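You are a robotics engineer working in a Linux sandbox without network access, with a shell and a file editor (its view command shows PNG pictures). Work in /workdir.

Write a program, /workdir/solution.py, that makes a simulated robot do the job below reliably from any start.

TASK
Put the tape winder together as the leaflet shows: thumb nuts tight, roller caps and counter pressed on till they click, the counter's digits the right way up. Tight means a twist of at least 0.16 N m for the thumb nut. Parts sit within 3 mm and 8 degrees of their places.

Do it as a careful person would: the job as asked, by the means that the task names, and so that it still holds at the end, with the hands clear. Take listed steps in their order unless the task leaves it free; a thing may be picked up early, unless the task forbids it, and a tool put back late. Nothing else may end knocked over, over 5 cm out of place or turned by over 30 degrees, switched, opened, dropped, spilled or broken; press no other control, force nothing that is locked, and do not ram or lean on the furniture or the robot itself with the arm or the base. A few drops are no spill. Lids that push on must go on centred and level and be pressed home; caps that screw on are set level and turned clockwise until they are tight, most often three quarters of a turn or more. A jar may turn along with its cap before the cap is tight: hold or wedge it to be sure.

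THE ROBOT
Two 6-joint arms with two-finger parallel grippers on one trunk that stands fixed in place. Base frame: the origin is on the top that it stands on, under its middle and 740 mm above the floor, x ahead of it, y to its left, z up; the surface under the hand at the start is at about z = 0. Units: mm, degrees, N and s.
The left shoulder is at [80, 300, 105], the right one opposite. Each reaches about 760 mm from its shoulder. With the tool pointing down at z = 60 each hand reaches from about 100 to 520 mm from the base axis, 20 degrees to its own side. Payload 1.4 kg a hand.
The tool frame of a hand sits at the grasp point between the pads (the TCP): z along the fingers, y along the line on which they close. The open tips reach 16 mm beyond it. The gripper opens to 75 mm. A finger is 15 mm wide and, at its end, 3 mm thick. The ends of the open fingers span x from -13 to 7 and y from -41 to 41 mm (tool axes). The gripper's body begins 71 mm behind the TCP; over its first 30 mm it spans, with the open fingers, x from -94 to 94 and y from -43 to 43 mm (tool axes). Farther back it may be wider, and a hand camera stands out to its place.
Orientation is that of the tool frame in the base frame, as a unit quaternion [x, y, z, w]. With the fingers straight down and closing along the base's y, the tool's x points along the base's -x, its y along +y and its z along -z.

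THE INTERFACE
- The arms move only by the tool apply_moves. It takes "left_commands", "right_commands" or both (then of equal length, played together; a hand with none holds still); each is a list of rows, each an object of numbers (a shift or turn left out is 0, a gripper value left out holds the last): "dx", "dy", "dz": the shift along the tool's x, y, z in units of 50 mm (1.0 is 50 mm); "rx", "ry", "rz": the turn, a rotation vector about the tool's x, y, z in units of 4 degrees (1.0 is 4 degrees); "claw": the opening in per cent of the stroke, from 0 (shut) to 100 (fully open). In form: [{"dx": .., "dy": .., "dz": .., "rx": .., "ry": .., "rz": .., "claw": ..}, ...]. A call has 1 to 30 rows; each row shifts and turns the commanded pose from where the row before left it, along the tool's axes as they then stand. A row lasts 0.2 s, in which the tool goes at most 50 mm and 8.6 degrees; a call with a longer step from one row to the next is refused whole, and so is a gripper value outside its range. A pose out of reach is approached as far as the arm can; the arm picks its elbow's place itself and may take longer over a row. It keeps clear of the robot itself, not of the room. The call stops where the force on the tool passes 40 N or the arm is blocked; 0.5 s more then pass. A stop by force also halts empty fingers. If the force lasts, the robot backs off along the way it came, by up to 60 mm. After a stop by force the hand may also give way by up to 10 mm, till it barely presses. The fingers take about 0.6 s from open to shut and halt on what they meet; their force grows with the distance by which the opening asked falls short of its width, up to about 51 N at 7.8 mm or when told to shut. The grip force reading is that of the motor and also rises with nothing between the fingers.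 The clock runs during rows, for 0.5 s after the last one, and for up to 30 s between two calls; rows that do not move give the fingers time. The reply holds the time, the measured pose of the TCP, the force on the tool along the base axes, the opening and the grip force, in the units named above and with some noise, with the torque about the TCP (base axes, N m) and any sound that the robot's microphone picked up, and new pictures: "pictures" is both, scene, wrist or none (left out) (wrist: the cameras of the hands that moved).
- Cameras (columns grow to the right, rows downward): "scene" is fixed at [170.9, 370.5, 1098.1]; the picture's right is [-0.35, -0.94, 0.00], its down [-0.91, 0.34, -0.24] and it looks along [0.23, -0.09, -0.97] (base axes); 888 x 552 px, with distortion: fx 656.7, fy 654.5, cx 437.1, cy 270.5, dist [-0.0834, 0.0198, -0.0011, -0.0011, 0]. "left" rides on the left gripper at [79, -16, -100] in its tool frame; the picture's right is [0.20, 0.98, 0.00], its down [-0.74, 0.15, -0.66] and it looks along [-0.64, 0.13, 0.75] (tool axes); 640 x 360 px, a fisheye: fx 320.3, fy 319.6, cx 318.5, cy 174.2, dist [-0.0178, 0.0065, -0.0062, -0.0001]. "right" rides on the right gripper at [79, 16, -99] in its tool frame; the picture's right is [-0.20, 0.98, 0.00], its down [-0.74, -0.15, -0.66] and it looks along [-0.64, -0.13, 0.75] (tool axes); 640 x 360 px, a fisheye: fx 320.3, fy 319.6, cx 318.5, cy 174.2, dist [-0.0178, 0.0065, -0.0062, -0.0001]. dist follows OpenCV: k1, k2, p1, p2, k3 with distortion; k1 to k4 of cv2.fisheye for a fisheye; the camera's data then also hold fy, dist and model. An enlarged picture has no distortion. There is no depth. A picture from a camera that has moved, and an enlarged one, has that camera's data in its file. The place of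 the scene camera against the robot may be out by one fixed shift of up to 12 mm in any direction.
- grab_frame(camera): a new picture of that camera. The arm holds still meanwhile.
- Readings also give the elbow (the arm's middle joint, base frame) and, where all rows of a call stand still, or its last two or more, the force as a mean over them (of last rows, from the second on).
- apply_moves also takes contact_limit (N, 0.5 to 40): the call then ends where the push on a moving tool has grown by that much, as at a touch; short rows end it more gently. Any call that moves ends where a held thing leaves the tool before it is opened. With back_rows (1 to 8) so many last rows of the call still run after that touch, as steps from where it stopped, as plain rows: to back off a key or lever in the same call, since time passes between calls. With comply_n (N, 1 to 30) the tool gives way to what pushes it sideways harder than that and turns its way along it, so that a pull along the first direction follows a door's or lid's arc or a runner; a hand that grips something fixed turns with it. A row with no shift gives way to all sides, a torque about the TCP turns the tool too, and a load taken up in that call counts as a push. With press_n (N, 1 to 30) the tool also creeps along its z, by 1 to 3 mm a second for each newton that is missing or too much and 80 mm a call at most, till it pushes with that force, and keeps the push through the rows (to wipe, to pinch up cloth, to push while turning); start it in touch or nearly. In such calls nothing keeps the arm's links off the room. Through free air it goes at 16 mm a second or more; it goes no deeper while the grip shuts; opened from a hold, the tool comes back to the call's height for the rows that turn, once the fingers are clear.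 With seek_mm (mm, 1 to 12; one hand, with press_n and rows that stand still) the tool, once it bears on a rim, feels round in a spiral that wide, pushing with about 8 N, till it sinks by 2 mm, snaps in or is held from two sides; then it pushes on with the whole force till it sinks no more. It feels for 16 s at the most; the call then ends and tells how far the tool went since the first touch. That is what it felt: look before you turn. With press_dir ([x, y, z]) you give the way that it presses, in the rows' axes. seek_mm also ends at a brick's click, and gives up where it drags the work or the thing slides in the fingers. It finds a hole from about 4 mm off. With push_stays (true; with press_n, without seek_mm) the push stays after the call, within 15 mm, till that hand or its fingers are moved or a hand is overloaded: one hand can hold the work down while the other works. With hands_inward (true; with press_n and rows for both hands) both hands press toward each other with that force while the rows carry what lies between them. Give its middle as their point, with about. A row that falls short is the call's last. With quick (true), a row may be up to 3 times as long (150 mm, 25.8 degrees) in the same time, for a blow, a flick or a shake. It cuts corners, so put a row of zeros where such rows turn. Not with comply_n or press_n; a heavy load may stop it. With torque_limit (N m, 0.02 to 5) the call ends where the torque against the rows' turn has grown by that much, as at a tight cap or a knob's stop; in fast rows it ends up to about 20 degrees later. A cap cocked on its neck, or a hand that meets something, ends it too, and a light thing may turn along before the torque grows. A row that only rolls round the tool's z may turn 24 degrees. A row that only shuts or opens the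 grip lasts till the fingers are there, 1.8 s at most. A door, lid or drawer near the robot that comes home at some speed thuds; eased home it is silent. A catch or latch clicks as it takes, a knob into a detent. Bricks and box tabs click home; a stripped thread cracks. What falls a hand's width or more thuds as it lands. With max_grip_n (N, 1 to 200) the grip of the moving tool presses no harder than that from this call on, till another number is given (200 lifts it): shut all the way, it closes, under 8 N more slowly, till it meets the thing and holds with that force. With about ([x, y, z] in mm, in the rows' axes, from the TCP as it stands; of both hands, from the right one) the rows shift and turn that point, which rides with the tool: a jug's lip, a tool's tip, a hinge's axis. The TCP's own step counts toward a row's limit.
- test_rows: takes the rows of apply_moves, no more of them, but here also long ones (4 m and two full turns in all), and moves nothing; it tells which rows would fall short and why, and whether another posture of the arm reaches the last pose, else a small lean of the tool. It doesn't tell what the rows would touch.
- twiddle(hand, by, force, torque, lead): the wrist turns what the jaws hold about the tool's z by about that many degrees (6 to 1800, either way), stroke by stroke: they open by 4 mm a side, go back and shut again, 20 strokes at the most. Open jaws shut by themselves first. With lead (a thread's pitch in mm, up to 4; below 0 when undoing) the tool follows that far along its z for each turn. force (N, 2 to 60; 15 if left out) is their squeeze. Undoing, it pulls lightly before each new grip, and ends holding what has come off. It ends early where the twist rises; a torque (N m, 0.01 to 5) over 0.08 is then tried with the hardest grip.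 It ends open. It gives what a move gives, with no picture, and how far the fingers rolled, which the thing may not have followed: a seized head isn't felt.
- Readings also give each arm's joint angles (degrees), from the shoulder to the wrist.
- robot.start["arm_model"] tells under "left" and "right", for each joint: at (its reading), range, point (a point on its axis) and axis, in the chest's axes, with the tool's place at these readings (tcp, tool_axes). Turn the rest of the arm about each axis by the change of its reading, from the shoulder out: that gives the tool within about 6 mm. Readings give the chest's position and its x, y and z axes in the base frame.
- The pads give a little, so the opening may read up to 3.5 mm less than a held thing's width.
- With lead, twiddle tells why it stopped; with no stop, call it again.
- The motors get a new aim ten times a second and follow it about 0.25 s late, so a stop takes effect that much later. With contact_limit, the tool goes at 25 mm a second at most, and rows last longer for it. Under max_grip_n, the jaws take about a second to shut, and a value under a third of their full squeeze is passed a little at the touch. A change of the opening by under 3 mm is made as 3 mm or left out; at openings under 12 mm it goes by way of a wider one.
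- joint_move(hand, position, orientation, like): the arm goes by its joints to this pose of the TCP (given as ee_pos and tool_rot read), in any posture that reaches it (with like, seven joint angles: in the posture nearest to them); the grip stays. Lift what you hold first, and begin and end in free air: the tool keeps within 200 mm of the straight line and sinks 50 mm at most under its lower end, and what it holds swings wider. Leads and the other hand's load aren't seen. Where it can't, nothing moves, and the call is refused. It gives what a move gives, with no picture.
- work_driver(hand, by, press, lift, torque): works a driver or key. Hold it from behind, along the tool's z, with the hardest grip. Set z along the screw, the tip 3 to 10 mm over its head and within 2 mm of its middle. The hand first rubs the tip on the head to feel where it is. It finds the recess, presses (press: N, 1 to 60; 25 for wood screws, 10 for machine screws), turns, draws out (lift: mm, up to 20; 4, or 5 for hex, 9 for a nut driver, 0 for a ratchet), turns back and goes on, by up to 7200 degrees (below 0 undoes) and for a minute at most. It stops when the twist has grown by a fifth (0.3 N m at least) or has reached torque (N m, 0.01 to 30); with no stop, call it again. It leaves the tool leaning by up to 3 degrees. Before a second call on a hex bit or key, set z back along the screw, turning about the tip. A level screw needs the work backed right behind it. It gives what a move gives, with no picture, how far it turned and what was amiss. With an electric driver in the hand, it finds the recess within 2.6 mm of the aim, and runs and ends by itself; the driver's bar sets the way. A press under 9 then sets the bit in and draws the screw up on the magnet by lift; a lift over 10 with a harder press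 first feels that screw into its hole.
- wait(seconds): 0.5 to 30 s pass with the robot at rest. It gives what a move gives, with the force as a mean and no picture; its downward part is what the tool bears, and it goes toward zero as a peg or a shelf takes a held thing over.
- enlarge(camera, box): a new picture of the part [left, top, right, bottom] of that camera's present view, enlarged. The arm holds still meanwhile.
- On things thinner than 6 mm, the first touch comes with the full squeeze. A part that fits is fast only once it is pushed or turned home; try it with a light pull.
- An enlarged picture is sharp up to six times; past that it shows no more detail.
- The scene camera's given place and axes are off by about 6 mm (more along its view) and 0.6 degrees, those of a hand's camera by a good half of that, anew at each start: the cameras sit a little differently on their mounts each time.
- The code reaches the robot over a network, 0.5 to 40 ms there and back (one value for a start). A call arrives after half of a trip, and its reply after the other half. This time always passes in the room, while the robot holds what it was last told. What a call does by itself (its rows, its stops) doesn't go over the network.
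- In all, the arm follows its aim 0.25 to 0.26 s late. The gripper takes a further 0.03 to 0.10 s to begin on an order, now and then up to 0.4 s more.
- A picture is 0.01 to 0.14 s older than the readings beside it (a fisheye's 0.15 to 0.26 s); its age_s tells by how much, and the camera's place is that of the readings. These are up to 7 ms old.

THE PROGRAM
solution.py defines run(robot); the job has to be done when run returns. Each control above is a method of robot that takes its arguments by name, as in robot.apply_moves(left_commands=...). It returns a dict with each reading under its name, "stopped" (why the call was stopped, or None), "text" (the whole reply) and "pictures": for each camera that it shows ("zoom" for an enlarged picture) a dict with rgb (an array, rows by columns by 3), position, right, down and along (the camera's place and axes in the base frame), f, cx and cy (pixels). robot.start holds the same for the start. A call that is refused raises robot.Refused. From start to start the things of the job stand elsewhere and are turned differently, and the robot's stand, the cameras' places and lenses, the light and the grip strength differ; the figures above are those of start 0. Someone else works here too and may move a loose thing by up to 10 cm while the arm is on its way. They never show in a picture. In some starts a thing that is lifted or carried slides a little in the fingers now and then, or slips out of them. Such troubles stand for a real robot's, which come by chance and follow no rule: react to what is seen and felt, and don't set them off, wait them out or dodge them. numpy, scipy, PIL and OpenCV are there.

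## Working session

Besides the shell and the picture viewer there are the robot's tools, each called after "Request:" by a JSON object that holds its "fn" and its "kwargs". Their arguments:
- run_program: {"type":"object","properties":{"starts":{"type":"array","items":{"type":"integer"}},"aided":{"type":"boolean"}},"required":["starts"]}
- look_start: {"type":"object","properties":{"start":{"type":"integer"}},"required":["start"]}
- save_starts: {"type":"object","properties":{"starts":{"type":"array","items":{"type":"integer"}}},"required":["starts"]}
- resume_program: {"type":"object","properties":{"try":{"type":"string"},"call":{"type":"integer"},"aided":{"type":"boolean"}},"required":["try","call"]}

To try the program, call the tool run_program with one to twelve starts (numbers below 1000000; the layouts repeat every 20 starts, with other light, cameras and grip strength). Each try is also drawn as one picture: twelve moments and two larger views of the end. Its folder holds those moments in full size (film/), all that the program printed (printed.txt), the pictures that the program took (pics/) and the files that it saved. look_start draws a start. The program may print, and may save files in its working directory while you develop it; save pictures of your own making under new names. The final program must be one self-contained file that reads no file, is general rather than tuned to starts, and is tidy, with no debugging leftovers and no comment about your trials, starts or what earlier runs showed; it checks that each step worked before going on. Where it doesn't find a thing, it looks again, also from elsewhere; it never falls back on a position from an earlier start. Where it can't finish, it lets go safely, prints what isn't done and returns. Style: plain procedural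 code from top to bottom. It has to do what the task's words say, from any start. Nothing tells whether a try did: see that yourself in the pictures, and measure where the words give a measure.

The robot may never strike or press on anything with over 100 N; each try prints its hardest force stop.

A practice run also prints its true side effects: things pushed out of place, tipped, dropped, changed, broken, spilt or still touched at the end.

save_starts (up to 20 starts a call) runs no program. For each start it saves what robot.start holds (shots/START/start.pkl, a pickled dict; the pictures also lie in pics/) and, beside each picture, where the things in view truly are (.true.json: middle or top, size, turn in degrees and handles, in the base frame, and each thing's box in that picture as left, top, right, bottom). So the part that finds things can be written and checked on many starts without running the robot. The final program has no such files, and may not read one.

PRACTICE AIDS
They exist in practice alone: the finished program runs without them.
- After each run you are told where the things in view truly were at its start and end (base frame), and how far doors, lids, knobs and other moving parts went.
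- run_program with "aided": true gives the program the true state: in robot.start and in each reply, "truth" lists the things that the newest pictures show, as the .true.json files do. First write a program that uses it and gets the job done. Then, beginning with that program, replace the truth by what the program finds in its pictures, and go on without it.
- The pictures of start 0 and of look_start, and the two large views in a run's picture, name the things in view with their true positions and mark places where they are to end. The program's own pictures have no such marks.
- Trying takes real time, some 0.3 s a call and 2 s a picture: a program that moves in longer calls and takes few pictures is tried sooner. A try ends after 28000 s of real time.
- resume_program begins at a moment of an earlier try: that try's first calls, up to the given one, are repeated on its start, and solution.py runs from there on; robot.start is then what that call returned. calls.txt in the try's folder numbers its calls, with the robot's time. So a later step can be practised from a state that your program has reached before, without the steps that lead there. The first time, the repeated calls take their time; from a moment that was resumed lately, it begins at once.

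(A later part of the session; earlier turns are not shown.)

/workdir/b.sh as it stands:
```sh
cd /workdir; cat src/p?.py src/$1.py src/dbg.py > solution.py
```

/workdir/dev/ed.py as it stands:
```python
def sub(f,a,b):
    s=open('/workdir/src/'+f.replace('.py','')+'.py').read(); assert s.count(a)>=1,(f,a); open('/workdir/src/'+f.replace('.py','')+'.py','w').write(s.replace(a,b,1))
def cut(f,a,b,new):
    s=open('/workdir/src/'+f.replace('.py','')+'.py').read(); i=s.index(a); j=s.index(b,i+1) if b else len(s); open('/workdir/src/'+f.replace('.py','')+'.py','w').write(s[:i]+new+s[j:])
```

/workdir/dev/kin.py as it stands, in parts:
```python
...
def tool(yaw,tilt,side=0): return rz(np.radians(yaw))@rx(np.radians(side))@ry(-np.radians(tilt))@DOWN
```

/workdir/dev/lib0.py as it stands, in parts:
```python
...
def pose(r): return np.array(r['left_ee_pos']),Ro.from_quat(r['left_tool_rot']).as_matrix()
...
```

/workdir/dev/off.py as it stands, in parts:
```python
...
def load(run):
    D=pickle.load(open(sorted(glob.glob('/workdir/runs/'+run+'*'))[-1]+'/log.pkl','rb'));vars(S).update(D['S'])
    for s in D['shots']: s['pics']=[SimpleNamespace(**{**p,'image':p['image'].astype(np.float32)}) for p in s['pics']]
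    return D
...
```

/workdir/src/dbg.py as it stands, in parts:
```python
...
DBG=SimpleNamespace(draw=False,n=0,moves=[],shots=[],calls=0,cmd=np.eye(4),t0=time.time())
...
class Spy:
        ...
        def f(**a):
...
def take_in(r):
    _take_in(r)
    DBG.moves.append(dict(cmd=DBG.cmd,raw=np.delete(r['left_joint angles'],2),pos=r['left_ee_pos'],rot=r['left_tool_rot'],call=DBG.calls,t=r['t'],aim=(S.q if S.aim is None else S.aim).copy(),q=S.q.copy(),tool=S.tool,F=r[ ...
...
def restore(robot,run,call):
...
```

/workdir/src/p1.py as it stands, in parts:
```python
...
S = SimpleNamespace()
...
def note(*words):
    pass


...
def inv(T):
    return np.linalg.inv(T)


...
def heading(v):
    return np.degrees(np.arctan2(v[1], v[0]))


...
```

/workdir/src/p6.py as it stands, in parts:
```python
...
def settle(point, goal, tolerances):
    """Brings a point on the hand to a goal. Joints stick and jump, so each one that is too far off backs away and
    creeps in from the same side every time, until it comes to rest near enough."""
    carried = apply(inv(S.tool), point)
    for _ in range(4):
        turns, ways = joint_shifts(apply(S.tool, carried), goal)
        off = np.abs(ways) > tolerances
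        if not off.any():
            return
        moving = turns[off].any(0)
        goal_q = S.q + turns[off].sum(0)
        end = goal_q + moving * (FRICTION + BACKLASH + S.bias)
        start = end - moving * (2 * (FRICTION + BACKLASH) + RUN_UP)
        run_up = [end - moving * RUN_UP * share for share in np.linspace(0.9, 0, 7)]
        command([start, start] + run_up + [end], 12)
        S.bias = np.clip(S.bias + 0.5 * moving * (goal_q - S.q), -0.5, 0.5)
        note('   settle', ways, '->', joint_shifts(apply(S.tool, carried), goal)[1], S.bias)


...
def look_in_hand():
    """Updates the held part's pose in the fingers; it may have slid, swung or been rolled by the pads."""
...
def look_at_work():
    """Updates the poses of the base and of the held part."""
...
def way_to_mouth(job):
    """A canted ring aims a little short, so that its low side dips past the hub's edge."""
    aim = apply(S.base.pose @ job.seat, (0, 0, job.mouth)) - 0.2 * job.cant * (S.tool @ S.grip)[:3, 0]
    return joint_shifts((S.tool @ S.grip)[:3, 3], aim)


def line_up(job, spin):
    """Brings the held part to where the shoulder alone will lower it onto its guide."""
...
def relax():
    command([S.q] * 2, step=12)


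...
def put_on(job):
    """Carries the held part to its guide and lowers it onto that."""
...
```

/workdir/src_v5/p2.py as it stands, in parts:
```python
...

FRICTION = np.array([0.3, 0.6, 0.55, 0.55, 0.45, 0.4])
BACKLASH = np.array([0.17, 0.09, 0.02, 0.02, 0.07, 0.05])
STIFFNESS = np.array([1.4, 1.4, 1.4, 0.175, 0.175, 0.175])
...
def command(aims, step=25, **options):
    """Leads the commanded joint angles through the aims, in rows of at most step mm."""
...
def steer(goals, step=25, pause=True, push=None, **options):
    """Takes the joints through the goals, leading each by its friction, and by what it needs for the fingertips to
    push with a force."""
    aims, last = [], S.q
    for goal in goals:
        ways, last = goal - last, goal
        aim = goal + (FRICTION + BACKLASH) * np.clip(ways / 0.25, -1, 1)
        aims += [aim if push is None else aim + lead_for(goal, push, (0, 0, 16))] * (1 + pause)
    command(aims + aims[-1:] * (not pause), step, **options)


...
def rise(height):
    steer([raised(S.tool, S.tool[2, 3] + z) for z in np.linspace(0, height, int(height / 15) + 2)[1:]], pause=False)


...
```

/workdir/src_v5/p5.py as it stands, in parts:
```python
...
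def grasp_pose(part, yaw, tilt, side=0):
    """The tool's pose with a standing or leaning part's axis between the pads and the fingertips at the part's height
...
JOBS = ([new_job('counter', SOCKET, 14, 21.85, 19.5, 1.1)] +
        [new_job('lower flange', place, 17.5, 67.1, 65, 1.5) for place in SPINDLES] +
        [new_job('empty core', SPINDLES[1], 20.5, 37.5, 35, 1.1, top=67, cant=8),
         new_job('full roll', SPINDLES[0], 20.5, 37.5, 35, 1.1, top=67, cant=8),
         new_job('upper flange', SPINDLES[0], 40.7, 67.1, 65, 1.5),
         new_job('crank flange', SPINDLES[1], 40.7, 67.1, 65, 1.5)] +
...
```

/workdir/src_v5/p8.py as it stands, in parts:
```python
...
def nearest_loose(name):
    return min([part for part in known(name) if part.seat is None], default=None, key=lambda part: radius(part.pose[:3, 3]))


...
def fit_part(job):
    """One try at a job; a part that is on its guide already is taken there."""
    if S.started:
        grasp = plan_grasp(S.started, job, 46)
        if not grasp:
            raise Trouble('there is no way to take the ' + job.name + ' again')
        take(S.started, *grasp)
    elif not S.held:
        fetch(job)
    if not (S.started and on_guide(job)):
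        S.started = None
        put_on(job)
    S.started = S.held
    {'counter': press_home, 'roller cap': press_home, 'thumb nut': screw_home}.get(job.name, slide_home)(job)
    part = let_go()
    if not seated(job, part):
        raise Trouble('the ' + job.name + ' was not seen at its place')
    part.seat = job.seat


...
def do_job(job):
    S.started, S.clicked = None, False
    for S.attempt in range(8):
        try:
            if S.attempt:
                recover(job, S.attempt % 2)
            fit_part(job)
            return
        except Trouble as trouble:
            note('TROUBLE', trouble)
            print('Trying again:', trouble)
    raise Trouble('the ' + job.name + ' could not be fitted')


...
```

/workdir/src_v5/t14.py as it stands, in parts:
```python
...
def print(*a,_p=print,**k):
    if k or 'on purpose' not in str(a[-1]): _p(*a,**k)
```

View /workdir/pics/s.png

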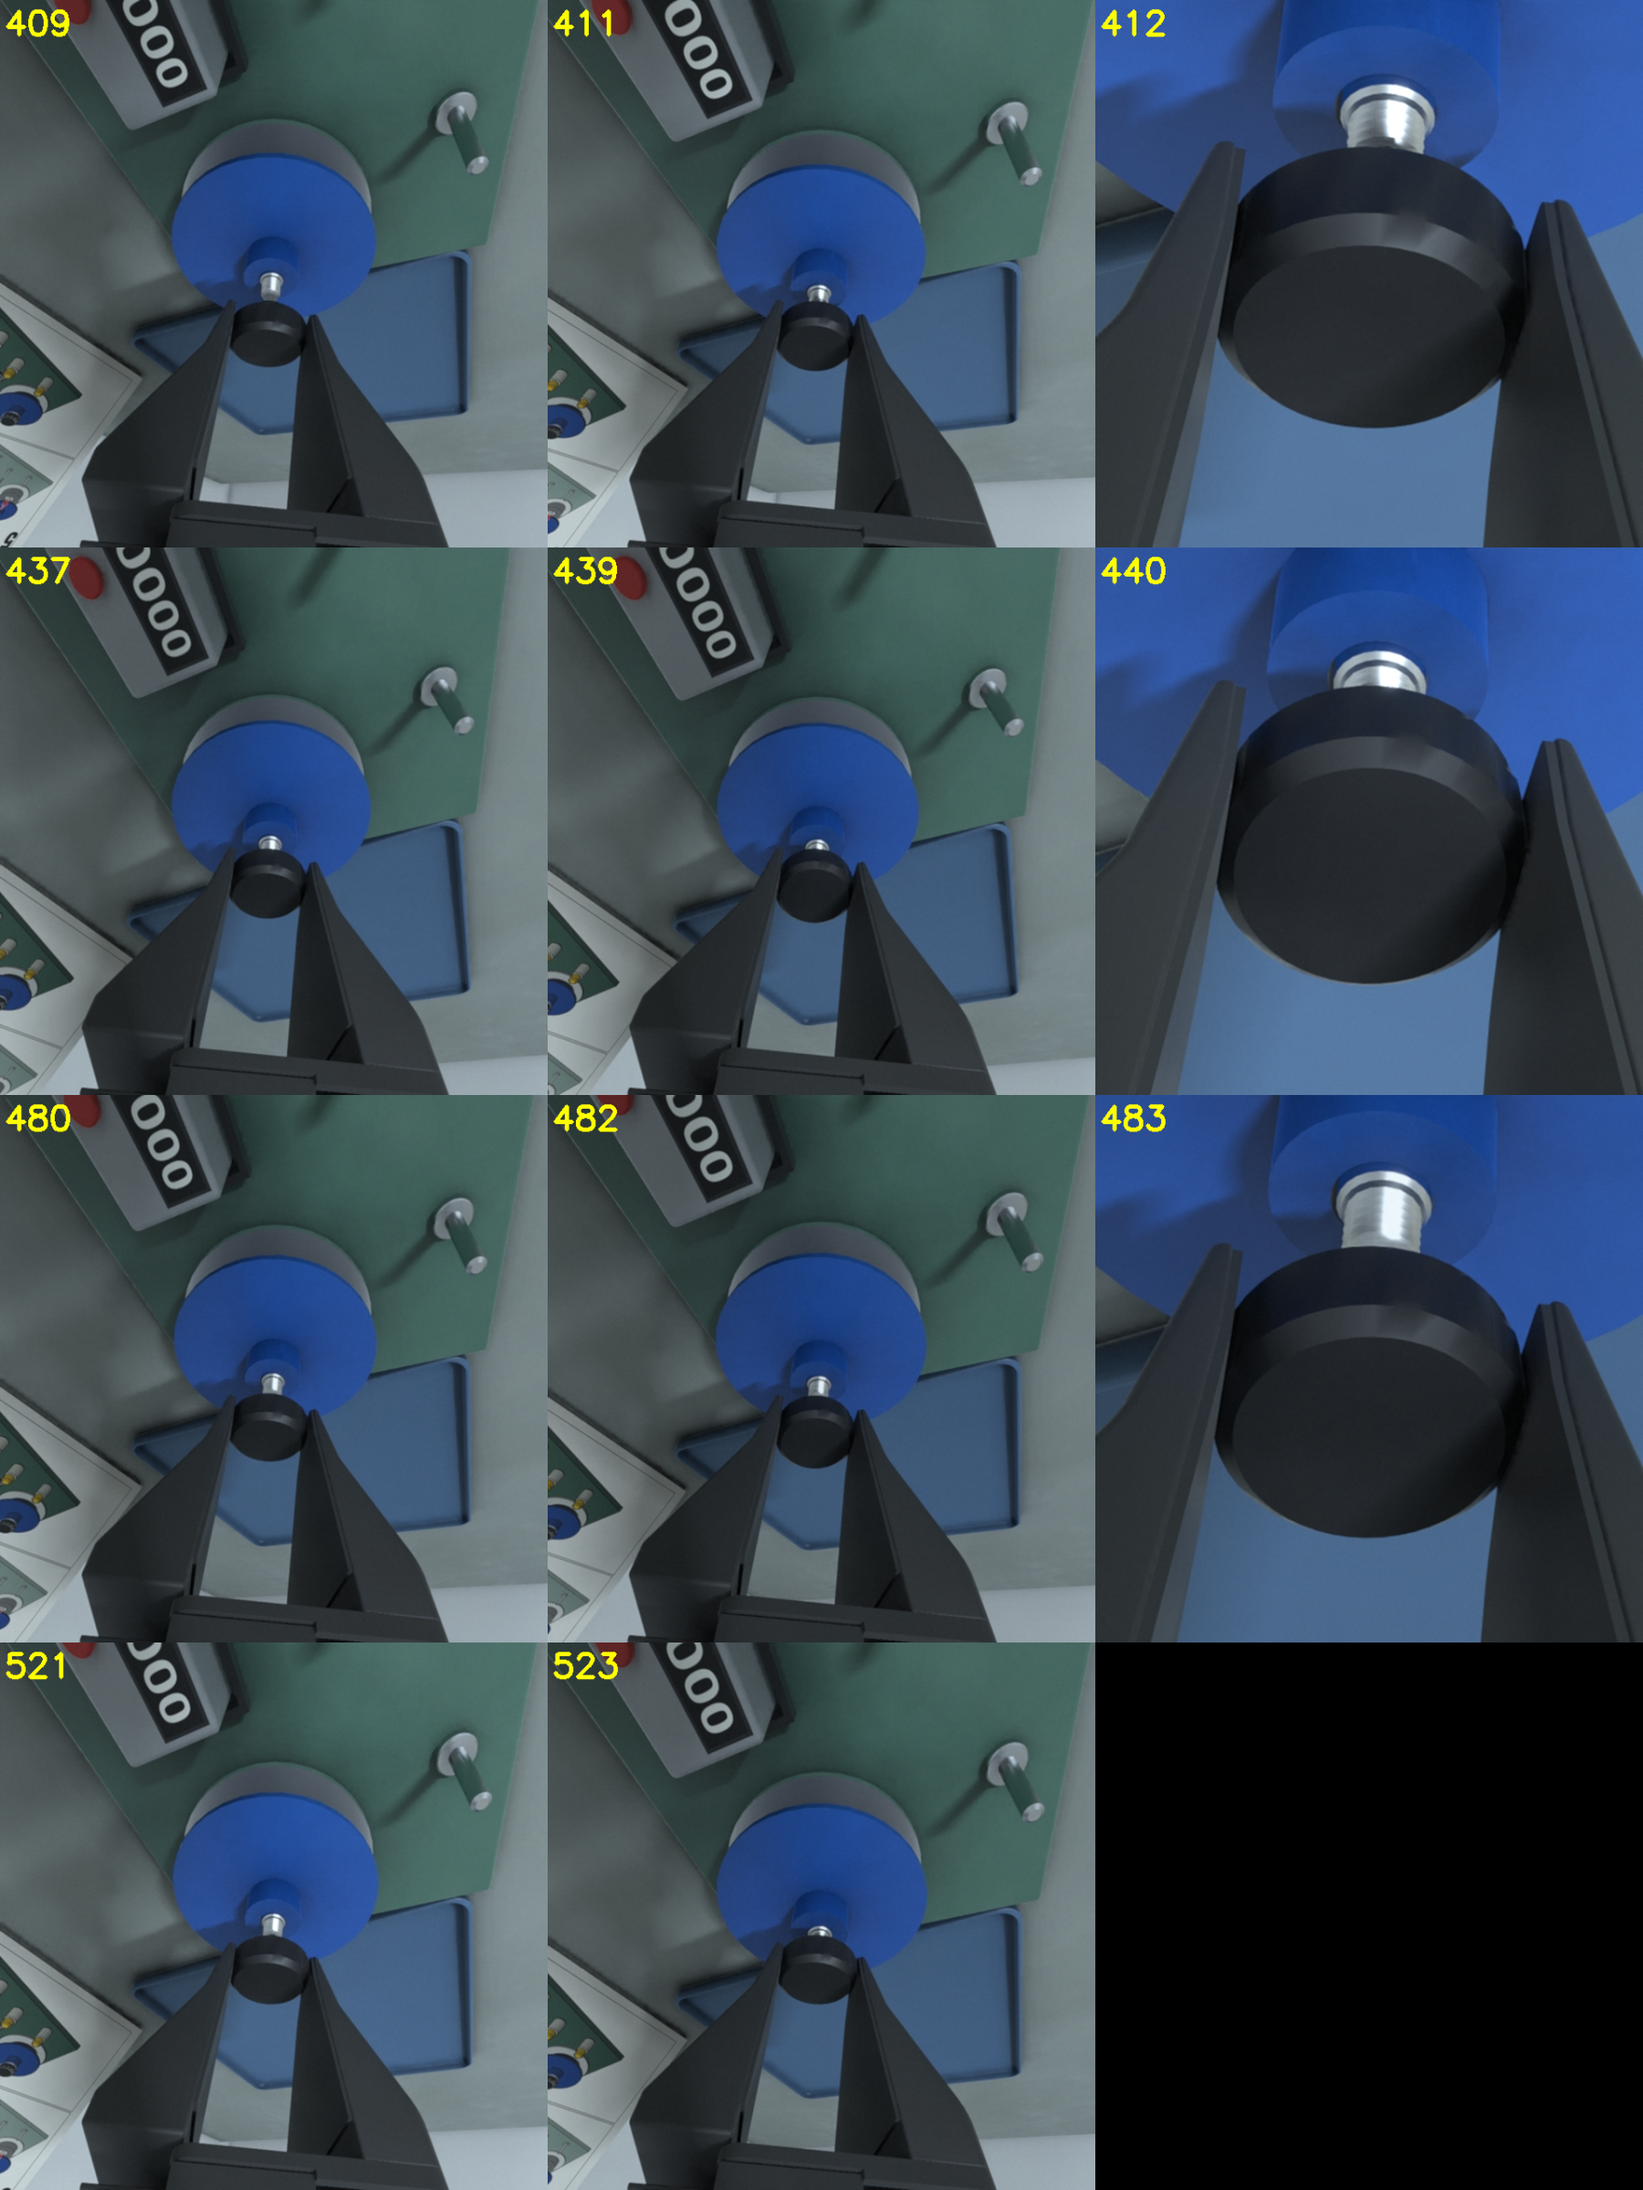

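```bash
cd /workdir && cat > dev/q11.py <<'E'
exec(open('/workdir/dev/off.py').read())
np.set_printoptions(precision=2)
for s in (40,43,44,46,47,48,49,50):
    D=load('043_start%d'%s);M=D['moves']
    L=open('/workdir/runs/043_start%d/log.txt'%s).read()
    import re
    calls=set(int(c) for c in re.findall(r'\[(\d+)\]    settle',L))
    print(s,'settles',len(calls),'line ups',L.count('line up'),'bias',S.bias)
    # leads at rest after free moves, by direction
    out=[]
    for j in (0,1,2,3):
        up=[(b['aim']-b['raw'])[j] for a,b in zip(M,M[1:]) if (b['raw']-a['raw'])[j]>1.5 and b['tool'][2,3]>75 and abs(b['F'][2])<30]
        dn=[(b['aim']-b['raw'])[j] for a,b in zip(M,M[1:]) if (b['raw']-a['raw'])[j]<-1.5 and b['tool'][2,3]>75]
        out.append('q%d %.2f(%.2f) %.2f(%.2f)'%(j+1,np.median(up),np.std(np.clip(up,-1,1)),np.median(dn),np.std(np.clip(dn,-1,1))))
    print('   ',' | '.join(out))
E
python3 dev/q11.py; grep settle runs/043_start48/log.txt | awk '{n=substr($1,2)+0} n>400 && n<525' | sed -E 's/ +/ /g' | cut -c1-140 | head -30
```

```text
40 settles 86 line ups 37 bias [-0.13 -0.14  0.   -0.08  0.    0.  ]
    q1 0.25(0.21) -0.16(0.16) | q2 0.72(0.53) -0.67(0.80) | q3 0.13(0.54) -0.53(0.50) | q4 0.41(0.52) 0.08(0.86)
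43 settles 88 line ups 36 bias [-0.11 -0.36  0.   -0.04  0.    0.  ]
    q1 0.76(0.31) -0.20(0.42) | q2 0.81(0.29) 4.23(0.87) | q3 -7.34(0.73) -0.45(0.47) | q4 0.70(0.46) 9.46(0.87)
44 settles 57 line ups 34 bias [-0.14 -0.07  0.    0.09  0.    0.  ]
    q1 0.28(0.10) -0.12(0.17) | q2 0.68(0.22) -0.40(0.84) | q3 0.10(0.42) -0.62(0.41) | q4 0.59(0.45) 0.87(0.80)
46 settles 61 line ups 33 bias [-0.12 -0.21  0.    0.09  0.    0.  ]
    q1 0.30(0.22) -0.30(0.15) | q2 0.56(0.23) -0.53(0.86) | q3 0.12(0.39) -0.47(0.39) | q4 0.55(0.40) 0.69(0.77)
47 settles 46 line ups 30 bias [-0.11 -0.02  0.    0.13  0.    0.  ]
    q1 0.25(0.12) -0.20(0.14) | q2 0.59(0.23) -0.37(0.83) | q3 0.16(0.36) -0.53(0.44) | q4 0.50(0.40) 0.97(0.84)
48 settles 117 line ups 47 bias [ 0.03 -0.04  0.   -0.05  0.    0.  ]
    q1 0.21(0.25) -0.11(0.27) | q2 0.74(0.45) -0.62(0.69) | q3 0.09(0.57) -0.42(0.56) | q4 0.60(0.53) 0.49(0.81)
49 settles 68 line ups 34 bias [ 0.04 -0.15  0.   -0.03  0.    0.  ]
    q1 0.24(0.14) -0.20(0.17) | q2 0.62(0.42) -0.72(0.67) | q3 0.21(0.56) -0.56(0.56) | q4 0.57(0.42) 0.49(0.81)
50 settles 74 line ups 34 bias [-0.   -0.02  0.    0.15  0.    0.  ]
    q1 0.14(0.11) -0.17(0.15) | q2 0.75(0.20) -0.81(0.76) | q3 0.44(0.53) -0.57(0.50) | q4 0.59(0.56) -0.47(0.76)
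[402] settle [ 0.5 -1.53 -2.69] -> [ 0.5 -3.33 0.38] [ 0.02 -0.04 0. 0.37 0. 0. ]
[403] settle [ 0.5 -3.33 0.38] -> [-0.15 -3.17 -1.1 ] [ 0.02 -0.17 0. 0.37 0. 0. ]
[404] settle [-0.15 -3.17 -1.1 ] -> [-0.19 -0.63 -1.47] [ 0.02 -0.16 0. 0.3 0. 0. ]
[405] settle [-0.19 -0.63 -1.47] -> [ 0.18 -3.59 -3.33] [ 0.02 -0.16 0. 0.11 0. 0. ]
[407] settle [ 0.31 -3.38 -3.27] -> [-1.15 1.03 -1.63] [ 0.02 -0.11 0. -0.09 0. 0. ]
[408] settle [-1.15 1.03 -1.63] -> [0.57 0.8 0.5 ] [ 0.04 -0.11 0. 0.06 0. 0. ]
[415] settle [ 0.77 1.99 -0.93] -> [-2. -0.71 -1.96] [-0.1 -0.11 0. 0.06 0. 0. ]
[416] settle [-2. -0.71 -1.96] -> [-0.47 -4.03 -1.03] [-0.12 -0.11 0. 0.21 0. 0. ]
[417] settle [-0.47 -4.03 -1.03] -> [-0.91 -1. -1.3 ] [-0.12 -0.14 0. 0.12 0. 0. ]
[418] settle [-0.91 -1. -1.3 ] -> [-0.08 -3.73 -2.97] [-0.13 -0.14 0. 0.06 0. 0. ]
[420] settle [ 0.41 -3.36 -3.09] -> [-0.06 -4.22 -2.33] [-0.13 -0.17 0. 0.15 0. 0. ]
[421] settle [-0.06 -4.22 -2.33] -> [ 0.17 -0.1 -2.05] [-0.13 -0.08 0. 0.07 0. 0. ]
[422] settle [ 0.17 -0.1 -2.05] -> [-0.04 -4.26 -1.14] [-0.13 -0.08 0. 0.07 0. 0. ]
[423] settle [-0.04 -4.26 -1.14] -> [ 0.27 -0.4 -1.55] [-0.13 -0.11 0. -0.1 0. 0. ]
[425] settle [ 0.19 -0.7 -1.2 ] -> [ 0.55 -1.29 -1.75] [-0.13 -0.11 0. -0.28 0. 0. ]
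[426] settle [ 0.55 -1.29 -1.75] -> [ 0.17 -3.69 -1.44] [-0.13 -0.11 0. -0.28 0. 0. ]
[427] settle [ 0.17 -3.69 -1.44] -> [ 0.61 -5.52 -0.49] [-0.13 -0.34 0. -0.15 0. 0. ]
[428] settle [ 0.61 -5.52 -0.49] -> [ 1.18 -2.24 -1.95] [-0.06 -0.5 0. -0.15 0. 0. ]
[430] settle [ 0.81 -2.08 -1.93] -> [-0.87 -1.31 -1.67] [-0.11 -0.5 0. -0.37 0. 0. ]
[431] settle [-0.87 -1.31 -1.67] -> [ 0.2 -3.26 0.58] [-0.1 -0.5 0. -0.25 0. 0. ]
[432] settle [ 0.2 -3.26 0.58] -> [ 1.53 -1.83 -0.26] [-0.1 -0.44 0. -0.25 0. 0. ]
[433] settle [ 1.53 -1.83 -0.26] -> [ 1.62 -2.52 -0.51] [ 0.01 -0.44 0. -0.25 0. 0. ]
[435] settle [ 1.55 -2.24 -0.8 ] -> [-0.78 -2.64 1.88] [-0.04 -0.44 0. -0.04 0. 0. ]
[436] settle [-0.78 -2.64 1.88] -> [-0.18 -2.89 0.07] [-0.06 -0.44 0. -0.01 0. 0. ]
[465] settle [-0.25 3.16 -1.76] -> [0.13 0.12 0.53] [-0.06 -0.38 0. 0.1 0. 0. ]
[474] settle [ 0.75 -3.19 -1.6 ] -> [ 0.29 1.8 -2.87] [-0.02 -0.13 0. -0.01 0. 0. ]
[475] settle [ 0.29 1.8 -2.87] -> [ 0.49 0.97 -2.52] [-0.02 -0.13 0. -0.25 0. 0. ]
[476] settle [ 0.49 0.97 -2.52] -> [-1.18 -0. 1.25] [-0.02 -0.13 0. 0.02 0. 0. ]
[477] settle [-1.18 -0. 1.25] -> [-0.56 -3.31 -3.31] [-0.04 -0.13 0. -0.06 0. 0. ]
[479] settle [-1.26 -3.94 -2.88] -> [-0.5 -1.05 -0.35] [-0.1 -0.32 0. -0.27 0. 0. ]
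```

```bash
cd /workdir && cat > src/t17.py <<'E'
def run(robot):
    restore(robot,'043_start48',404)
    def watch(n):
        for i in range(n):
            take_in(robot.wait(seconds=0.5)); note('   w',S.reply['t'],DBG.moves[-1]['raw'],S.tool[:3,3],S.reply['left_contact_force'])
    note('start',np.delete(robot.start['left_joint angles'],2),S.aim)
    watch(6)
    for j,d in ((3,1),(3,-1),(1,-1),(1,1),(0,1),(0,-1)):
        steer([S.q+d*np.eye(6)[j]],step=3); note('moved',j,d,DBG.moves[-1]['raw'],S.aim)
        watch(5)
E
sh b.sh t17; ls runs/043_start48/ck*
```

```text
runs/043_start48/ck123.pkl
runs/043_start48/ck175.pkl
runs/043_start48/ck232.pkl
runs/043_start48/ck268.pkl
runs/043_start48/ck332.pkl
runs/043_start48/ck360.pkl
runs/043_start48/ck386.pkl
runs/043_start48/ck56.pkl
runs/043_start48/ck665.pkl
runs/043_start48/ck820.pkl
runs/043_start48/ck848.pkl
runs/043_start48/ck876.pkl
runs/043_start48/ck901.pkl
runs/043_start48/ck937.pkl
runs/043_start48/ck965.pkl
runs/043_start48/ck993.pkl
```

Request:
{"fn": "resume_program", "kwargs": {"try": "043_start48", "call": 404}}

```text
start 48: the program ran to its end; ended at 826 s after 43 calls; force stops 0; side effects: winder nut is still touched; picture: runs/046_start48/film.png
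truly, at the start (base frame, mm): winder base middle [444.0, 296.0, 34.0], turned -141.0 degrees; lower flange middle [778.0, 445.0, 14.0], turned -135.0 degrees; lower flange middle [693.0, 361.0, 14.0], turned -135.0 degrees; full roll middle [701.0, 539.0, 14.0], turned -135.0 degrees; upper flange middle [375.0, 42.0, 12.0], turned -135.0 degrees; empty core middle [647.0, 484.0, 14.0], turned -135.0 degrees; crank flange middle [290.0, -42.0, 12.0], turned -135.0 degrees; guide roller middle [331.0, 120.0, 16.0], turned -135.0 degrees; guide roller middle [293.0, 82.0, 16.0], turned -135.0 degrees; guide roller middle [255.0, 44.0, 16.0], turned -135.0 degrees; thumb nut middle [170.0, 47.0, 13.0], turned 135.0 degrees; thumb nut middle [214.0, 3.0, 13.0], turned 135.0 degrees; roller cap middle [287.0, 164.0, 11.0], turned 135.0 degrees; roller cap middle [249.0, 126.0, 11.0], turned 135.0 degrees; roller cap middle [211.0, 88.0, 11.0], turned 135.0 degrees; counter middle [595.0, 433.0, 23.0], turned -135.0 degrees
truly, at the end (base frame, mm): winder base middle [444.0, 296.0, 34.0], turned -141.0 degrees; lower flange middle [389.0, 226.0, 28.0], turned -145.0 degrees; lower flange middle [523.0, 335.0, 28.0], turned -122.0 degrees; full roll middle [522.0, 334.0, 31.0], turned -131.0 degrees; upper flange middle [523.0, 335.0, 49.0], turned -91.0 degrees; crank flange middle [389.0, 227.0, 49.0], turned -141.0 degrees; guide roller middle [331.0, 120.0, 16.0], turned -135.0 degrees; guide roller middle [293.0, 82.0, 16.0], turned -135.0 degrees; guide roller middle [255.0, 44.0, 16.0], turned -135.0 degrees; thumb nut middle [214.0, 3.0, 13.0], turned 135.0 degrees; roller cap middle [287.0, 164.0, 11.0], turned 135.0 degrees; roller cap middle [249.0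, 126.0, 11.0], turned 135.0 degrees; roller cap middle [211.0, 88.0, 11.0], turned 135.0 degrees; counter middle [463.0, 273.0, 33.0], turned -141.0 degrees; reel tray middle [676.0, 435.0, 6.0], turned -135.0 degrees; winder leaflet middle [668.0, 64.0, 133.0], turned -137.0 degrees
```

```bash
cd /workdir && sed -E 's/ +/ /g' runs/046_start48/log.txt | cut -c1-140 | head -50
```

```text
[405] start [-4.1 32.4 68.9 58.4 92.1 7. ] [-4.14 32.86 68.75 59.16 92.11 7.04]
[406] w 779.9 [-4.2 32.4 68.9 58.4 92.1 7. ] [500.69 334.31 98.33] [-0.3, -0.6, 1.2]
[407] w 780.9 [-4.2 32.4 68.9 58.4 92.1 7. ] [500.69 334.31 98.22] [0.6, 0.3, -0.4]
[408] w 781.9 [-4.2 32.4 68.9 58.4 92.1 7. ] [500.69 334.31 98.22] [-0.5, 1.1, 0.5]
[409] w 783.0 [-4.2 32.4 68.9 58.5 92.1 7. ] [500.16 334.79 97.85] [-4.3, -0.5, -1.4]
[410] w 784.0 [-4.1 32.4 68.9 58.5 92.1 7. ] [500.08 334.03 97.88] [-2.4, 0.2, -0.7]
[411] w 785.0 [-4.1 32.4 68.9 58.5 92.1 7. ] [500.19 333.88 97.86] [-1.2, -0.2, -0.1]
[412] moved 3 1 [-4.1 32.4 69. 59.6 92.1 7. ] [-4.15 32.22 69.17 59.89 92.08 6.95]
[413] w 787.2 [-4.1 32.4 69. 59.6 92.1 7. ] [495.73 333.71 96.47] [-0.6, 0.6, -1.1]
[414] w 788.2 [-4.1 32.4 69. 59.6 92.1 7. ] [495.73 333.71 96.47] [0.1, 0.2, -0.7]
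[415] w 789.2 [-4.1 32.4 69. 59.6 92.1 7. ] [495.73 333.71 96.47] [-0.1, 0.3, 0.0]
[416] w 790.3 [-4.1 32.4 69. 59.6 92.1 7. ] [495.73 333.71 96.47] [-0.9, 0.3, -0.2]
[417] w 791.3 [-4.1 32.4 69. 59.6 92.1 7. ] [495.73 333.71 96.47] [-1.3, -0.2, -1.0]
[418] moved 3 -1 [-4.2 32.4 69. 58.6 92.2 7. ] [-4.17 32.48 68.94 58.02 92.08 6.94]
[419] w 793.7 [-4.2 32.4 69. 58.6 92.1 7. ] [499.78 333.9 97.38] [-2.1, -0.1, -0.3]
[420] w 794.7 [-4.1 32.4 69. 58.6 92.1 7. ] [499.8 333.3 97.39] [-1.5, 0.0, -0.9]
[421] w 795.7 [-4.1 32.4 69. 58.6 92.1 7. ] [499.79 333.6 97.38] [-1.0, -0.1, -1.6]
[422] w 796.7 [-4.1 32.4 69. 58.6 92.1 7. ] [499.79 333.61 97.49] [-1.3, 1.1, -0.6]
[423] w 797.8 [-4.1 32.4 69. 58.6 92.1 7. ] [499.9 333.6 97.46] [-1.0, -0.5, -0.7]
[424] moved 1 -1 [-4.2 32.1 68.9 58.7 92.1 7. ] [-4.11 30.78 68.83 58.71 92.09 6.97]
[425] w 800.5 [-4. 32. 68.9 58.7 92.1 7. ] [499.75 332.78 100.1 ] [6.1, 0.9, 0.5]
[426] w 801.6 [-4.2 31.8 68.9 58.7 92.1 7. ] [499.71 334.14 101.46] [3.3, -0.1, -0.9]
[427] w 802.6 [-4.2 31.8 68.9 58.7 92.1 7. ] [499.71 334.14 101.46] [3.7, 0.2, 1.1]
[428] w 803.6 [-4.2 31.8 68.9 58.7 92.1 7. ] [499.71 334.14 101.46] [3.8, 0.6, 0.4]
[429] w 804.6 [-4.1 31.8 68.9 58.7 92.1 7. ] [499.62 334. 101.45] [2.8, -0.1, -0.6]
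[430] moved 1 1 [-4.2 32.7 69.1 58.6 92.1 7. ] [-4.17 33.57 68.92 58.7 92.08 6.95]
[431] w 808.0 [-4.2 32.7 69.1 58.6 92.1 7. ] [499.37 334.07 95.28] [-2.0, -0.1, 0.7]
[432] w 809.0 [-4.2 32.7 69.1 58.6 92.1 7. ] [499.37 334.07 95.17] [-1.8, -0.9, 0.2]
[433] w 810.1 [-4.2 33. 69.1 58.6 92.1 7. ] [499.59 334.07 92.48] [-3.4, 0.3, -1.0]
[434] w 811.1 [-4.2 33. 69.1 58.6 92.1 7. ] [499.59 334.07 92.48] [-3.1, -0.4, -0.5]
[435] w 812.1 [-4.2 33. 69.1 58.6 92.1 7. ] [499.69 334.06 92.46] [-3.5, -0.7, -0.3]
[436] moved 0 1 [-3.1 33. 69. 58.6 92.1 7. ] [-2.7 33.07 68.97 58.6 92.11 7.04]
[437] w 814.9 [-3.1 33. 69. 58.6 92.1 6.9] [500.2 327.41 92.59] [1.2, 0.5, 0.0]
[438] w 815.9 [-3.1 33. 69. 58.6 92.1 6.9] [500.2 327.31 92.48] [-0.6, 0.5, -0.7]
[439] w 817.0 [-3.1 33. 69. 58.6 92.1 6.9] [500.2 327.22 92.38] [-0.8, 1.5, -0.4]
[440] w 818.0 [-3.1 33. 69. 58.6 92.1 6.9] [500.2 327.22 92.49] [0.1, 0.1, 0.1]
[441] w 819.0 [-3.1 33. 69. 58.6 92.1 6.9] [500.2 327.12 92.49] [-0.5, 0.1, -0.7]
[442] moved 0 -1 [-4.5 33. 69. 58.6 92.1 6.9] [-4.73 33.03 69.01 58.55 92.1 6.9 ]
[443] w 822.0 [-4.5 33. 69. 58.6 92.1 6.9] [499.67 335.23 92.55] [-1.3, -0.1, -0.3]
[444] w 823.0 [-4.5 33. 69. 58.6 92.1 6.9] [499.67 335.23 92.55] [-0.5, -0.2, -0.2]
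[445] w 824.0 [-4.5 33. 69. 58.6 92.1 6.9] [499.66 335.38 92.55] [-1.0, -0.7, -0.3]
[446] w 825.0 [-4.5 33.1 69. 58.6 92.1 6.9] [499.66 335.38 92.48] [-1.1, -0.1, -1.3]
[447] w 826.1 [-4.5 33.1 69. 58.6 92.1 6.9] [499.66 335.38 92.48] [-0.9, 0.2, -0.9]
[447] real s 863.02 sim t 826.1
```

```bash
cd /workdir && cat > src/t17.py <<'E'
_settle=settle
def settle(*a):
    _settle(*a)
    if DBG.relax: relax()
def run(robot):
    restore(robot,'043_start48',404)
    DBG.draw=DBG.keep=False
    job=JOBS[7];part=nearest_loose('thumb nut')
    S.held,S.width=part,30
    S.grip=inv(grasp_pose(part,heading(part.pose[:3,0]),16))@part.pose
    look_in_hand();look_at_work()
    job.mouth+=10
    for i in range(24):
        DBG.relax=i%2
        c=DBG.calls
        try: line_up(job,150)
        except Trouble as t: note('RESULT fail',i%2);continue
        turns,ways=way_to_mouth(job)
        steer([S.q+turns[1]*(1+1/ways[1])],step=3)
        w1=way_to_mouth(job)[1]
        look_at_work()
        note('RESULT relax',i%2,'calls',DBG.calls-c,'before',ways,'read',w1,'seen',way_to_mouth(job)[1])
        rise(12)
E
sh b.sh t17
```

```text
(no output)
```

Request:
{"fn": "resume_program", "kwargs": {"try": "043_start48", "call": 404}}

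```text
start 48: the program ran to its end; ended at 1217 s after 285 calls; force stops 0; side effects: winder nut is still touched; picture: runs/047_start48/film.png
truly, at the start (base frame, mm): winder base middle [444.0, 296.0, 34.0], turned -141.0 degrees; lower flange middle [778.0, 445.0, 14.0], turned -135.0 degrees; lower flange middle [693.0, 361.0, 14.0], turned -135.0 degrees; full roll middle [701.0, 539.0, 14.0], turned -135.0 degrees; upper flange middle [375.0, 42.0, 12.0], turned -135.0 degrees; empty core middle [647.0, 484.0, 14.0], turned -135.0 degrees; crank flange middle [290.0, -42.0, 12.0], turned -135.0 degrees; guide roller middle [331.0, 120.0, 16.0], turned -135.0 degrees; guide roller middle [293.0, 82.0, 16.0], turned -135.0 degrees; guide roller middle [255.0, 44.0, 16.0], turned -135.0 degrees; thumb nut middle [170.0, 47.0, 13.0], turned 135.0 degrees; thumb nut middle [214.0, 3.0, 13.0], turned 135.0 degrees; roller cap middle [287.0, 164.0, 11.0], turned 135.0 degrees; roller cap middle [249.0, 126.0, 11.0], turned 135.0 degrees; roller cap middle [211.0, 88.0, 11.0], turned 135.0 degrees; counter middle [595.0, 433.0, 23.0], turned -135.0 degrees
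truly, at the end (base frame, mm): winder base middle [444.0, 296.0, 34.0], turned -141.0 degrees; lower flange middle [389.0, 226.0, 28.0], turned -145.0 degrees; lower flange middle [523.0, 335.0, 28.0], turned -122.0 degrees; full roll middle [522.0, 334.0, 31.0], turned -131.0 degrees; upper flange middle [523.0, 335.0, 49.0], turned -91.0 degrees; crank flange middle [389.0, 227.0, 49.0], turned -141.0 degrees; guide roller middle [331.0, 120.0, 16.0], turned -135.0 degrees; guide roller middle [293.0, 82.0, 16.0], turned -135.0 degrees; guide roller middle [255.0, 44.0, 16.0], turned -135.0 degrees; thumb nut middle [522.0, 335.0, 99.0], turned -157.0 degrees; thumb nut middle [214.0, 3.0, 13.0], turned 135.0 degrees; roller cap middle [287.0, 164.0, 11.0], turned 135.0 degrees; roller cap middle [249.0, 126.0, 11.0], turned 135.0 degrees; roller cap middle [211.0, 88.0, 11.0], turned 135.0 degrees; counter middle [463.0, 273.0, 33.0], turned -141.0 degrees; reel tray middle [676.0, 435.0, 6.0], turned -135.0 degrees
```

```bash
cd /workdir && grep RESULT runs/047_start48/log.txt | sed -E 's/ +/ /g' | sort -k4,4 -s | cut -c1-140 | head -50
```

```text
[414] RESULT relax 0 calls 7 before [0.44 8.1 0.31] read [-0.2 -0.87 -1.76] seen [ 0.4 -0.59 -1.58]
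[442] RESULT relax 0 calls 4 before [-0.58 11.02 0.2 ] read [-0.51 0.67 0.04] seen [-0.59 0.8 0.03]
[475] RESULT relax 0 calls 18 before [ 0.2 5.72 -0.26] read [ 0.52 -0.85 -0.46] seen [ 0.22 -0.86 -0.77]
[490] RESULT relax 0 calls 9 before [ 0.23 6.32 -0.56] read [ 0.39 -1.7 -1.59] seen [ 0.24 0.13 -1.39]
[525] RESULT relax 0 calls 23 before [ 0.86 6.97 -0.04] read [ 0.7 -2.97 -0.68] seen [ 0.7 -3.11 -0.5 ]
[537] RESULT relax 0 calls 6 before [0.44 6.82 0.25] read [ 0.42 1.81 -0.68] seen [ 0.48 2.1 -0.61]
[567] RESULT relax 0 calls 9 before [-0.69 2.29 -0.62] read [-1.47 0.9 -0.79] seen [-0.74 0.29 -0.64]
[604] RESULT relax 0 calls 13 before [0.53 5.76 0.22] read [ 0.88 -0.06 -1.08] seen [ 0.5 -0.33 -0.76]
[623] RESULT relax 0 calls 8 before [ 0.24 3.42 -0.63] read [ 0.1 -0.18 -2.7 ] seen [ 0.19 -0.15 -2.57]
[636] RESULT relax 0 calls 7 before [ 0.09 5.56 -0.24] read [ 0.82 -1.07 -2.17] seen [ 0.11 -1.27 -2.16]
[655] RESULT relax 0 calls 9 before [-0.16 1.75 -0.55] read [ 0.45 -1.52 -1.89] seen [-0.69 -1.67 -1.83]
[672] RESULT relax 0 calls 7 before [-0.31 4.55 -0.07] read [ 0.03 -0.91 -1.58] seen [-0.29 -1.01 -1.16]
[437] RESULT relax 1 calls 22 before [-0.63 2.93 0.3 ] read [-0.09 -1.98 -0.48] seen [-0.62 -2.11 -0.63]
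[456] RESULT relax 1 calls 13 before [-0.33 6.08 0.4 ] read [-0.15 0.68 -0.64] seen [-0.34 0.6 -0.72]
[480] RESULT relax 1 calls 4 before [-0.16 11.26 -0.31] read [-1.25 0.16 -1.39] seen [-0.15 -0.28 -1.21]
[501] RESULT relax 1 calls 10 before [-0.56 7.73 -0.08] read [-0.05 -0.11 0.11] seen [-0.58 -0.08 -0.15]
[530] RESULT relax 1 calls 4 before [0.44 9.67 0.27] read [ 2.32 -2.14 -2.09] seen [ 0.46 -0.77 -2. ]
[557] RESULT relax 1 calls 19 before [0.66 5.45 0.57] read [-1.09 -1.81 -0.28] seen [ 0.67 -1.34 -0.19]
[590] RESULT relax 1 calls 22 before [0.37 5.8 0.91] read [-0.38 1.4 0.53] seen [0.28 1.63 0.55]
[614] RESULT relax 1 calls 9 before [0.4 7.73 0.51] read [ 0.55 1.13 -1.16] seen [ 0.4 1.33 -1.06]
[628] RESULT relax 1 calls 4 before [ 0.22 4.35 -0.91] read [ 0.06 1.31 -0.4 ] seen [ 0.18 1.29 -0.47]
[645] RESULT relax 1 calls 8 before [0.06 5.73 0.78] read [-1.2 -1.19 0.28] seen [ 0.07 -1.24 0.43]
[664] RESULT relax 1 calls 8 before [-0.32 4.61 0.56] read [-0.82 1.55 0.14] seen [-0.34 1.56 0.06]
[688] RESULT relax 1 calls 15 before [ 0.4 4.1 -0.79] read [ 0.15 0.52 -0.93] seen [ 0.39 0.02 -1.09]
```

```bash
cd /workdir && cat > dev/q12.py <<'E'
exec(open('/workdir/dev/off.py').read())
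import re
np.set_printoptions(precision=2)
D=load('047_start48');M=D['moves'];L=open('/workdir/runs/047_start48/log.txt').read()
for c,r in re.findall(r'\[(\d+)\] RESULT relax (\d)',L):
    i=max(k for k,m in enumerate(M) if m['call']<int(c));a,b=M[i-1],M[i]
    print(c,r,'dq',(b['q']-a['q'])[:5],'lead before',(a['aim']-a['q'])[:4],'after',(b['aim']-b['q'])[:4])
print('rest drift of q3 in shoulder-only or wrist-only settle moves')
for s in (40,43,44,46,47,48,49,50):
    D=load('043_start%d'%s);M=D['moves'];L=open('/workdir/runs/043_start%d/log.txt'%s).read()
    d=[]
    for c in re.findall(r'\[(\d+)\]    settle',L):
        i=max(k for k,m in enumerate(M) if m['call']<=int(c));a,b=M[i-1],M[i]
        d.append(((b['q']-a['q'])[2],(b['aim']-b['q'])[2],a['q'][2]))
    d=np.array(d);print(s,'dq3 mean %.2f sd %.2f'%(d[:,0].mean(),d[:,0].std()),'lead pct',np.percentile(d[:,1],[5,25,50,75,95]))
E
python3 dev/q12.py
```

```text
414 0 dq [0.09 0.97 0.36 0.12 0.04] lead before [ 0.54  0.05 -0.22  0.76] after [-0.09  0.92 -0.36 -0.12]
437 1 dq [-0.07  0.67 -0.04  0.21 -0.01] lead before [-0.11 -0.01 -0.01  0.01] after [ 0.07  0.54  0.04 -0.21]
442 0 dq [-0.01  1.27  0.17 -0.14 -0.01] lead before [-0.02  0.99 -0.65  0.4 ] after [ 0.01  1.01 -0.17  0.14]
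456 1 dq [ 0.03  0.32  0.67 -0.37  0.14] lead before [-0.06 -0.02  0.01 -0.  ] after [-0.03  1.31 -0.67  0.37]
475 0 dq [-0.02  0.92 -0.09  0.12  0.04] lead before [ 0.03  0.11 -0.14  0.54] after [ 0.02  0.65  0.09 -0.12]
480 1 dq [ 0.19  1.48 -0.02  0.22  0.14] lead before [-0.17  0.51  1.   -0.98] after [-0.19  0.83  0.02 -0.22]
490 0 dq [-0.02  0.81  0.42 -0.15  0.01] lead before [ 0.44  0.53 -0.11 -0.18] after [ 0.02  0.85 -0.42  0.15]
501 1 dq [-0.06  1.08 -0.07  0.01  0.01] lead before [ 0.09  0.08 -0.13  0.05] after [ 0.06  0.76  0.07 -0.01]
525 0 dq [ 0.03  1.32 -0.02  0.15  0.05] lead before [ 0.33  0.    0.02 -0.02] after [-0.03  0.42  0.02 -0.15]
530 1 dq [-0.29  1.12  0.73 -0.15 -0.15] lead before [-0.29  0.58 -0.13  0.37] after [ 0.29  0.97 -0.73  0.15]
537 0 dq [-0.    0.61  0.08  0.12 -0.03] lead before [-0.12  0.86 -0.31  0.65] after [ 0.    1.11 -0.08 -0.12]
557 1 dq [0.28 0.95 0.02 0.17 0.15] lead before [ 0.17  0.02 -0.06  0.04] after [-0.28  0.59 -0.02 -0.17]
567 0 dq [ 0.17  0.29 -0.18  0.19  0.17] lead before [ 0.07 -0.07 -0.59  0.64] after [-0.17  0.83  0.18 -0.19]
590 1 dq [0.11 0.56 0.04 0.04 0.03] lead before [ 0.16  0.21 -0.27  0.17] after [-0.11  1.03 -0.04 -0.04]
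604 0 dq [ 0.    0.5   0.45 -0.12  0.12] lead before [-0.03 -0.12  0.28  0.4 ] after [-0.    1.08 -0.45  0.12]
614 1 dq [-0.02  0.49  0.64 -0.22 -0.01] lead before [ 0.04 -0.04  0.01  0.01] after [ 0.02  1.35 -0.64  0.22]
623 0 dq [ 0.02  0.13  0.58 -0.06  0.03] lead before [ 0.39 -0.02 -0.02  0.59] after [-0.02  1.14 -0.58  0.06]
628 1 dq [ 0.05  0.18  0.38 -0.44  0.06] lead before [-0.09 -1.42  0.75 -0.84] after [-0.05  1.22 -0.38  0.44]
636 0 dq [-0.09  0.53  0.58 -0.09  0.03] lead before [-0.05 -0.26  0.31  0.35] after [ 0.09  1.02 -0.58  0.09]
645 1 dq [ 0.16  0.79  0.21 -0.09 -0.01] lead before [ 0.01 -0.   -0.06  0.07] after [-0.16  0.79 -0.21  0.09]
655 0 dq [-0.13  0.29  0.24  0.08 -0.17] lead before [ 0.3  -0.16 -0.31  0.66] after [ 0.13  0.77 -0.24 -0.08]
664 1 dq [ 0.12  0.17  0.39 -0.25  0.14] lead before [ 0.04 -0.05  0.08 -0.06] after [-0.12  1.26 -0.39  0.25]
672 0 dq [-0.04  0.61  0.19  0.16 -0.01] lead before [-0.01  0.11  0.13  0.39] after [ 0.04  0.82 -0.19 -0.16]
688 1 dq [0.08 0.47 0.01 0.02 0.1 ] lead before [-0.06 -0.11  0.08 -0.08] after [-0.08  0.9  -0.01 -0.02]
rest drift of q3 in shoulder-only or wrist-only settle moves
40 dq3 mean 0.10 sd 0.28 lead pct [-0.63 -0.14 -0.04  0.04  0.21]
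43 dq3 mean 0.10 sd 0.24 lead pct [-0.55 -0.15 -0.05  0.03  0.13]
44 dq3 mean 0.05 sd 0.13 lead pct [-0.28 -0.1  -0.04  0.04  0.13]
46 dq3 mean 0.04 sd 0.14 lead pct [-0.25 -0.12 -0.04  0.03  0.19]
47 dq3 mean 0.00 sd 0.09 lead pct [-0.16 -0.04  0.01  0.05  0.13]
48 dq3 mean 0.14 sd 0.27 lead pct [-0.68 -0.21 -0.07 -0.01  0.16]
49 dq3 mean 0.08 sd 0.16 lead pct [-0.37 -0.15 -0.05  0.    0.14]
50 dq3 mean 0.06 sd 0.15 lead pct [-0.32 -0.13 -0.05  0.03  0.15]
```

```bash
cd /workdir && cat > /tmp/e.py <<'E'
exec(open('/workdir/dev/ed.py').read())
sub('p2',"FRICTION = np.array([0.3, 0.6, 0.55, 0.55, 0.45, 0.4])\n","FRICTION = np.array([0.3, 0.6, 0.45, 0.55, 0.45, 0.4])\nSAG = np.array([0, 0, 0.27, 0, 0, 0])\n")
sub('p2',"aim = goal + (FRICTION + BACKLASH) * np.clip(ways / 0.25, -1, 1)","aim = goal - SAG + (FRICTION + BACKLASH) * np.clip(ways / 0.25, -1, 1)")
sub('p2',"leading each by its friction, and by what it needs for the fingertips to\n    push with a force.","leading each by its sag and friction, and by what it needs for the\n    fingertips to push with a force.")
sub('p6',"end = goal_q + moving * (FRICTION","end = goal_q - SAG + moving * (FRICTION")
sub('p6',"command([S.q] * 2, step=12)","command([S.q - SAG] * 2, step=12)")
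sub('p8',"        S.started = None\n        put_on(job)","        S.started, S.clicked = None, False\n        put_on(job)")
E
python3 /tmp/e.py; sh b.sh t17
```

```text
(no output)
```

Request:
{"fn": "resume_program", "kwargs": {"try": "043_start48", "call": 404}}

```text
start 48: the program ran to its end; ended at 929 s after 136 calls; force stops 0; side effects: winder nut is still touched; picture: runs/048_start48/film.png
truly, at the start (base frame, mm): winder base middle [444.0, 296.0, 34.0], turned -141.0 degrees; lower flange middle [778.0, 445.0, 14.0], turned -135.0 degrees; lower flange middle [693.0, 361.0, 14.0], turned -135.0 degrees; full roll middle [701.0, 539.0, 14.0], turned -135.0 degrees; upper flange middle [375.0, 42.0, 12.0], turned -135.0 degrees; empty core middle [647.0, 484.0, 14.0], turned -135.0 degrees; crank flange middle [290.0, -42.0, 12.0], turned -135.0 degrees; guide roller middle [331.0, 120.0, 16.0], turned -135.0 degrees; guide roller middle [293.0, 82.0, 16.0], turned -135.0 degrees; guide roller middle [255.0, 44.0, 16.0], turned -135.0 degrees; thumb nut middle [170.0, 47.0, 13.0], turned 135.0 degrees; thumb nut middle [214.0, 3.0, 13.0], turned 135.0 degrees; roller cap middle [287.0, 164.0, 11.0], turned 135.0 degrees; roller cap middle [249.0, 126.0, 11.0], turned 135.0 degrees; roller cap middle [211.0, 88.0, 11.0], turned 135.0 degrees; counter middle [595.0, 433.0, 23.0], turned -135.0 degrees
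truly, at the end (base frame, mm): winder base middle [444.0, 296.0, 34.0], turned -141.0 degrees; lower flange middle [389.0, 226.0, 28.0], turned -145.0 degrees; lower flange middle [523.0, 335.0, 28.0], turned -122.0 degrees; full roll middle [522.0, 334.0, 31.0], turned -131.0 degrees; upper flange middle [523.0, 335.0, 49.0], turned -91.0 degrees; crank flange middle [389.0, 227.0, 49.0], turned -141.0 degrees; guide roller middle [331.0, 120.0, 16.0], turned -135.0 degrees; guide roller middle [293.0, 82.0, 16.0], turned -135.0 degrees; guide roller middle [255.0, 44.0, 16.0], turned -135.0 degrees; thumb nut middle [525.0, 335.0, 98.0], turned -157.0 degrees; thumb nut middle [214.0, 3.0, 13.0], turned 135.0 degrees; roller cap middle [287.0, 164.0, 11.0], turned 135.0 degrees; roller cap middle [249.0, 126.0, 11.0], turned 135.0 degrees; roller cap middle [211.0, 88.0, 11.0], turned 135.0 degrees; counter middle [463.0, 273.0, 33.0], turned -141.0 degrees; reel tray middle [676.0, 435.0, 6.0], turned -135.0 degrees
```

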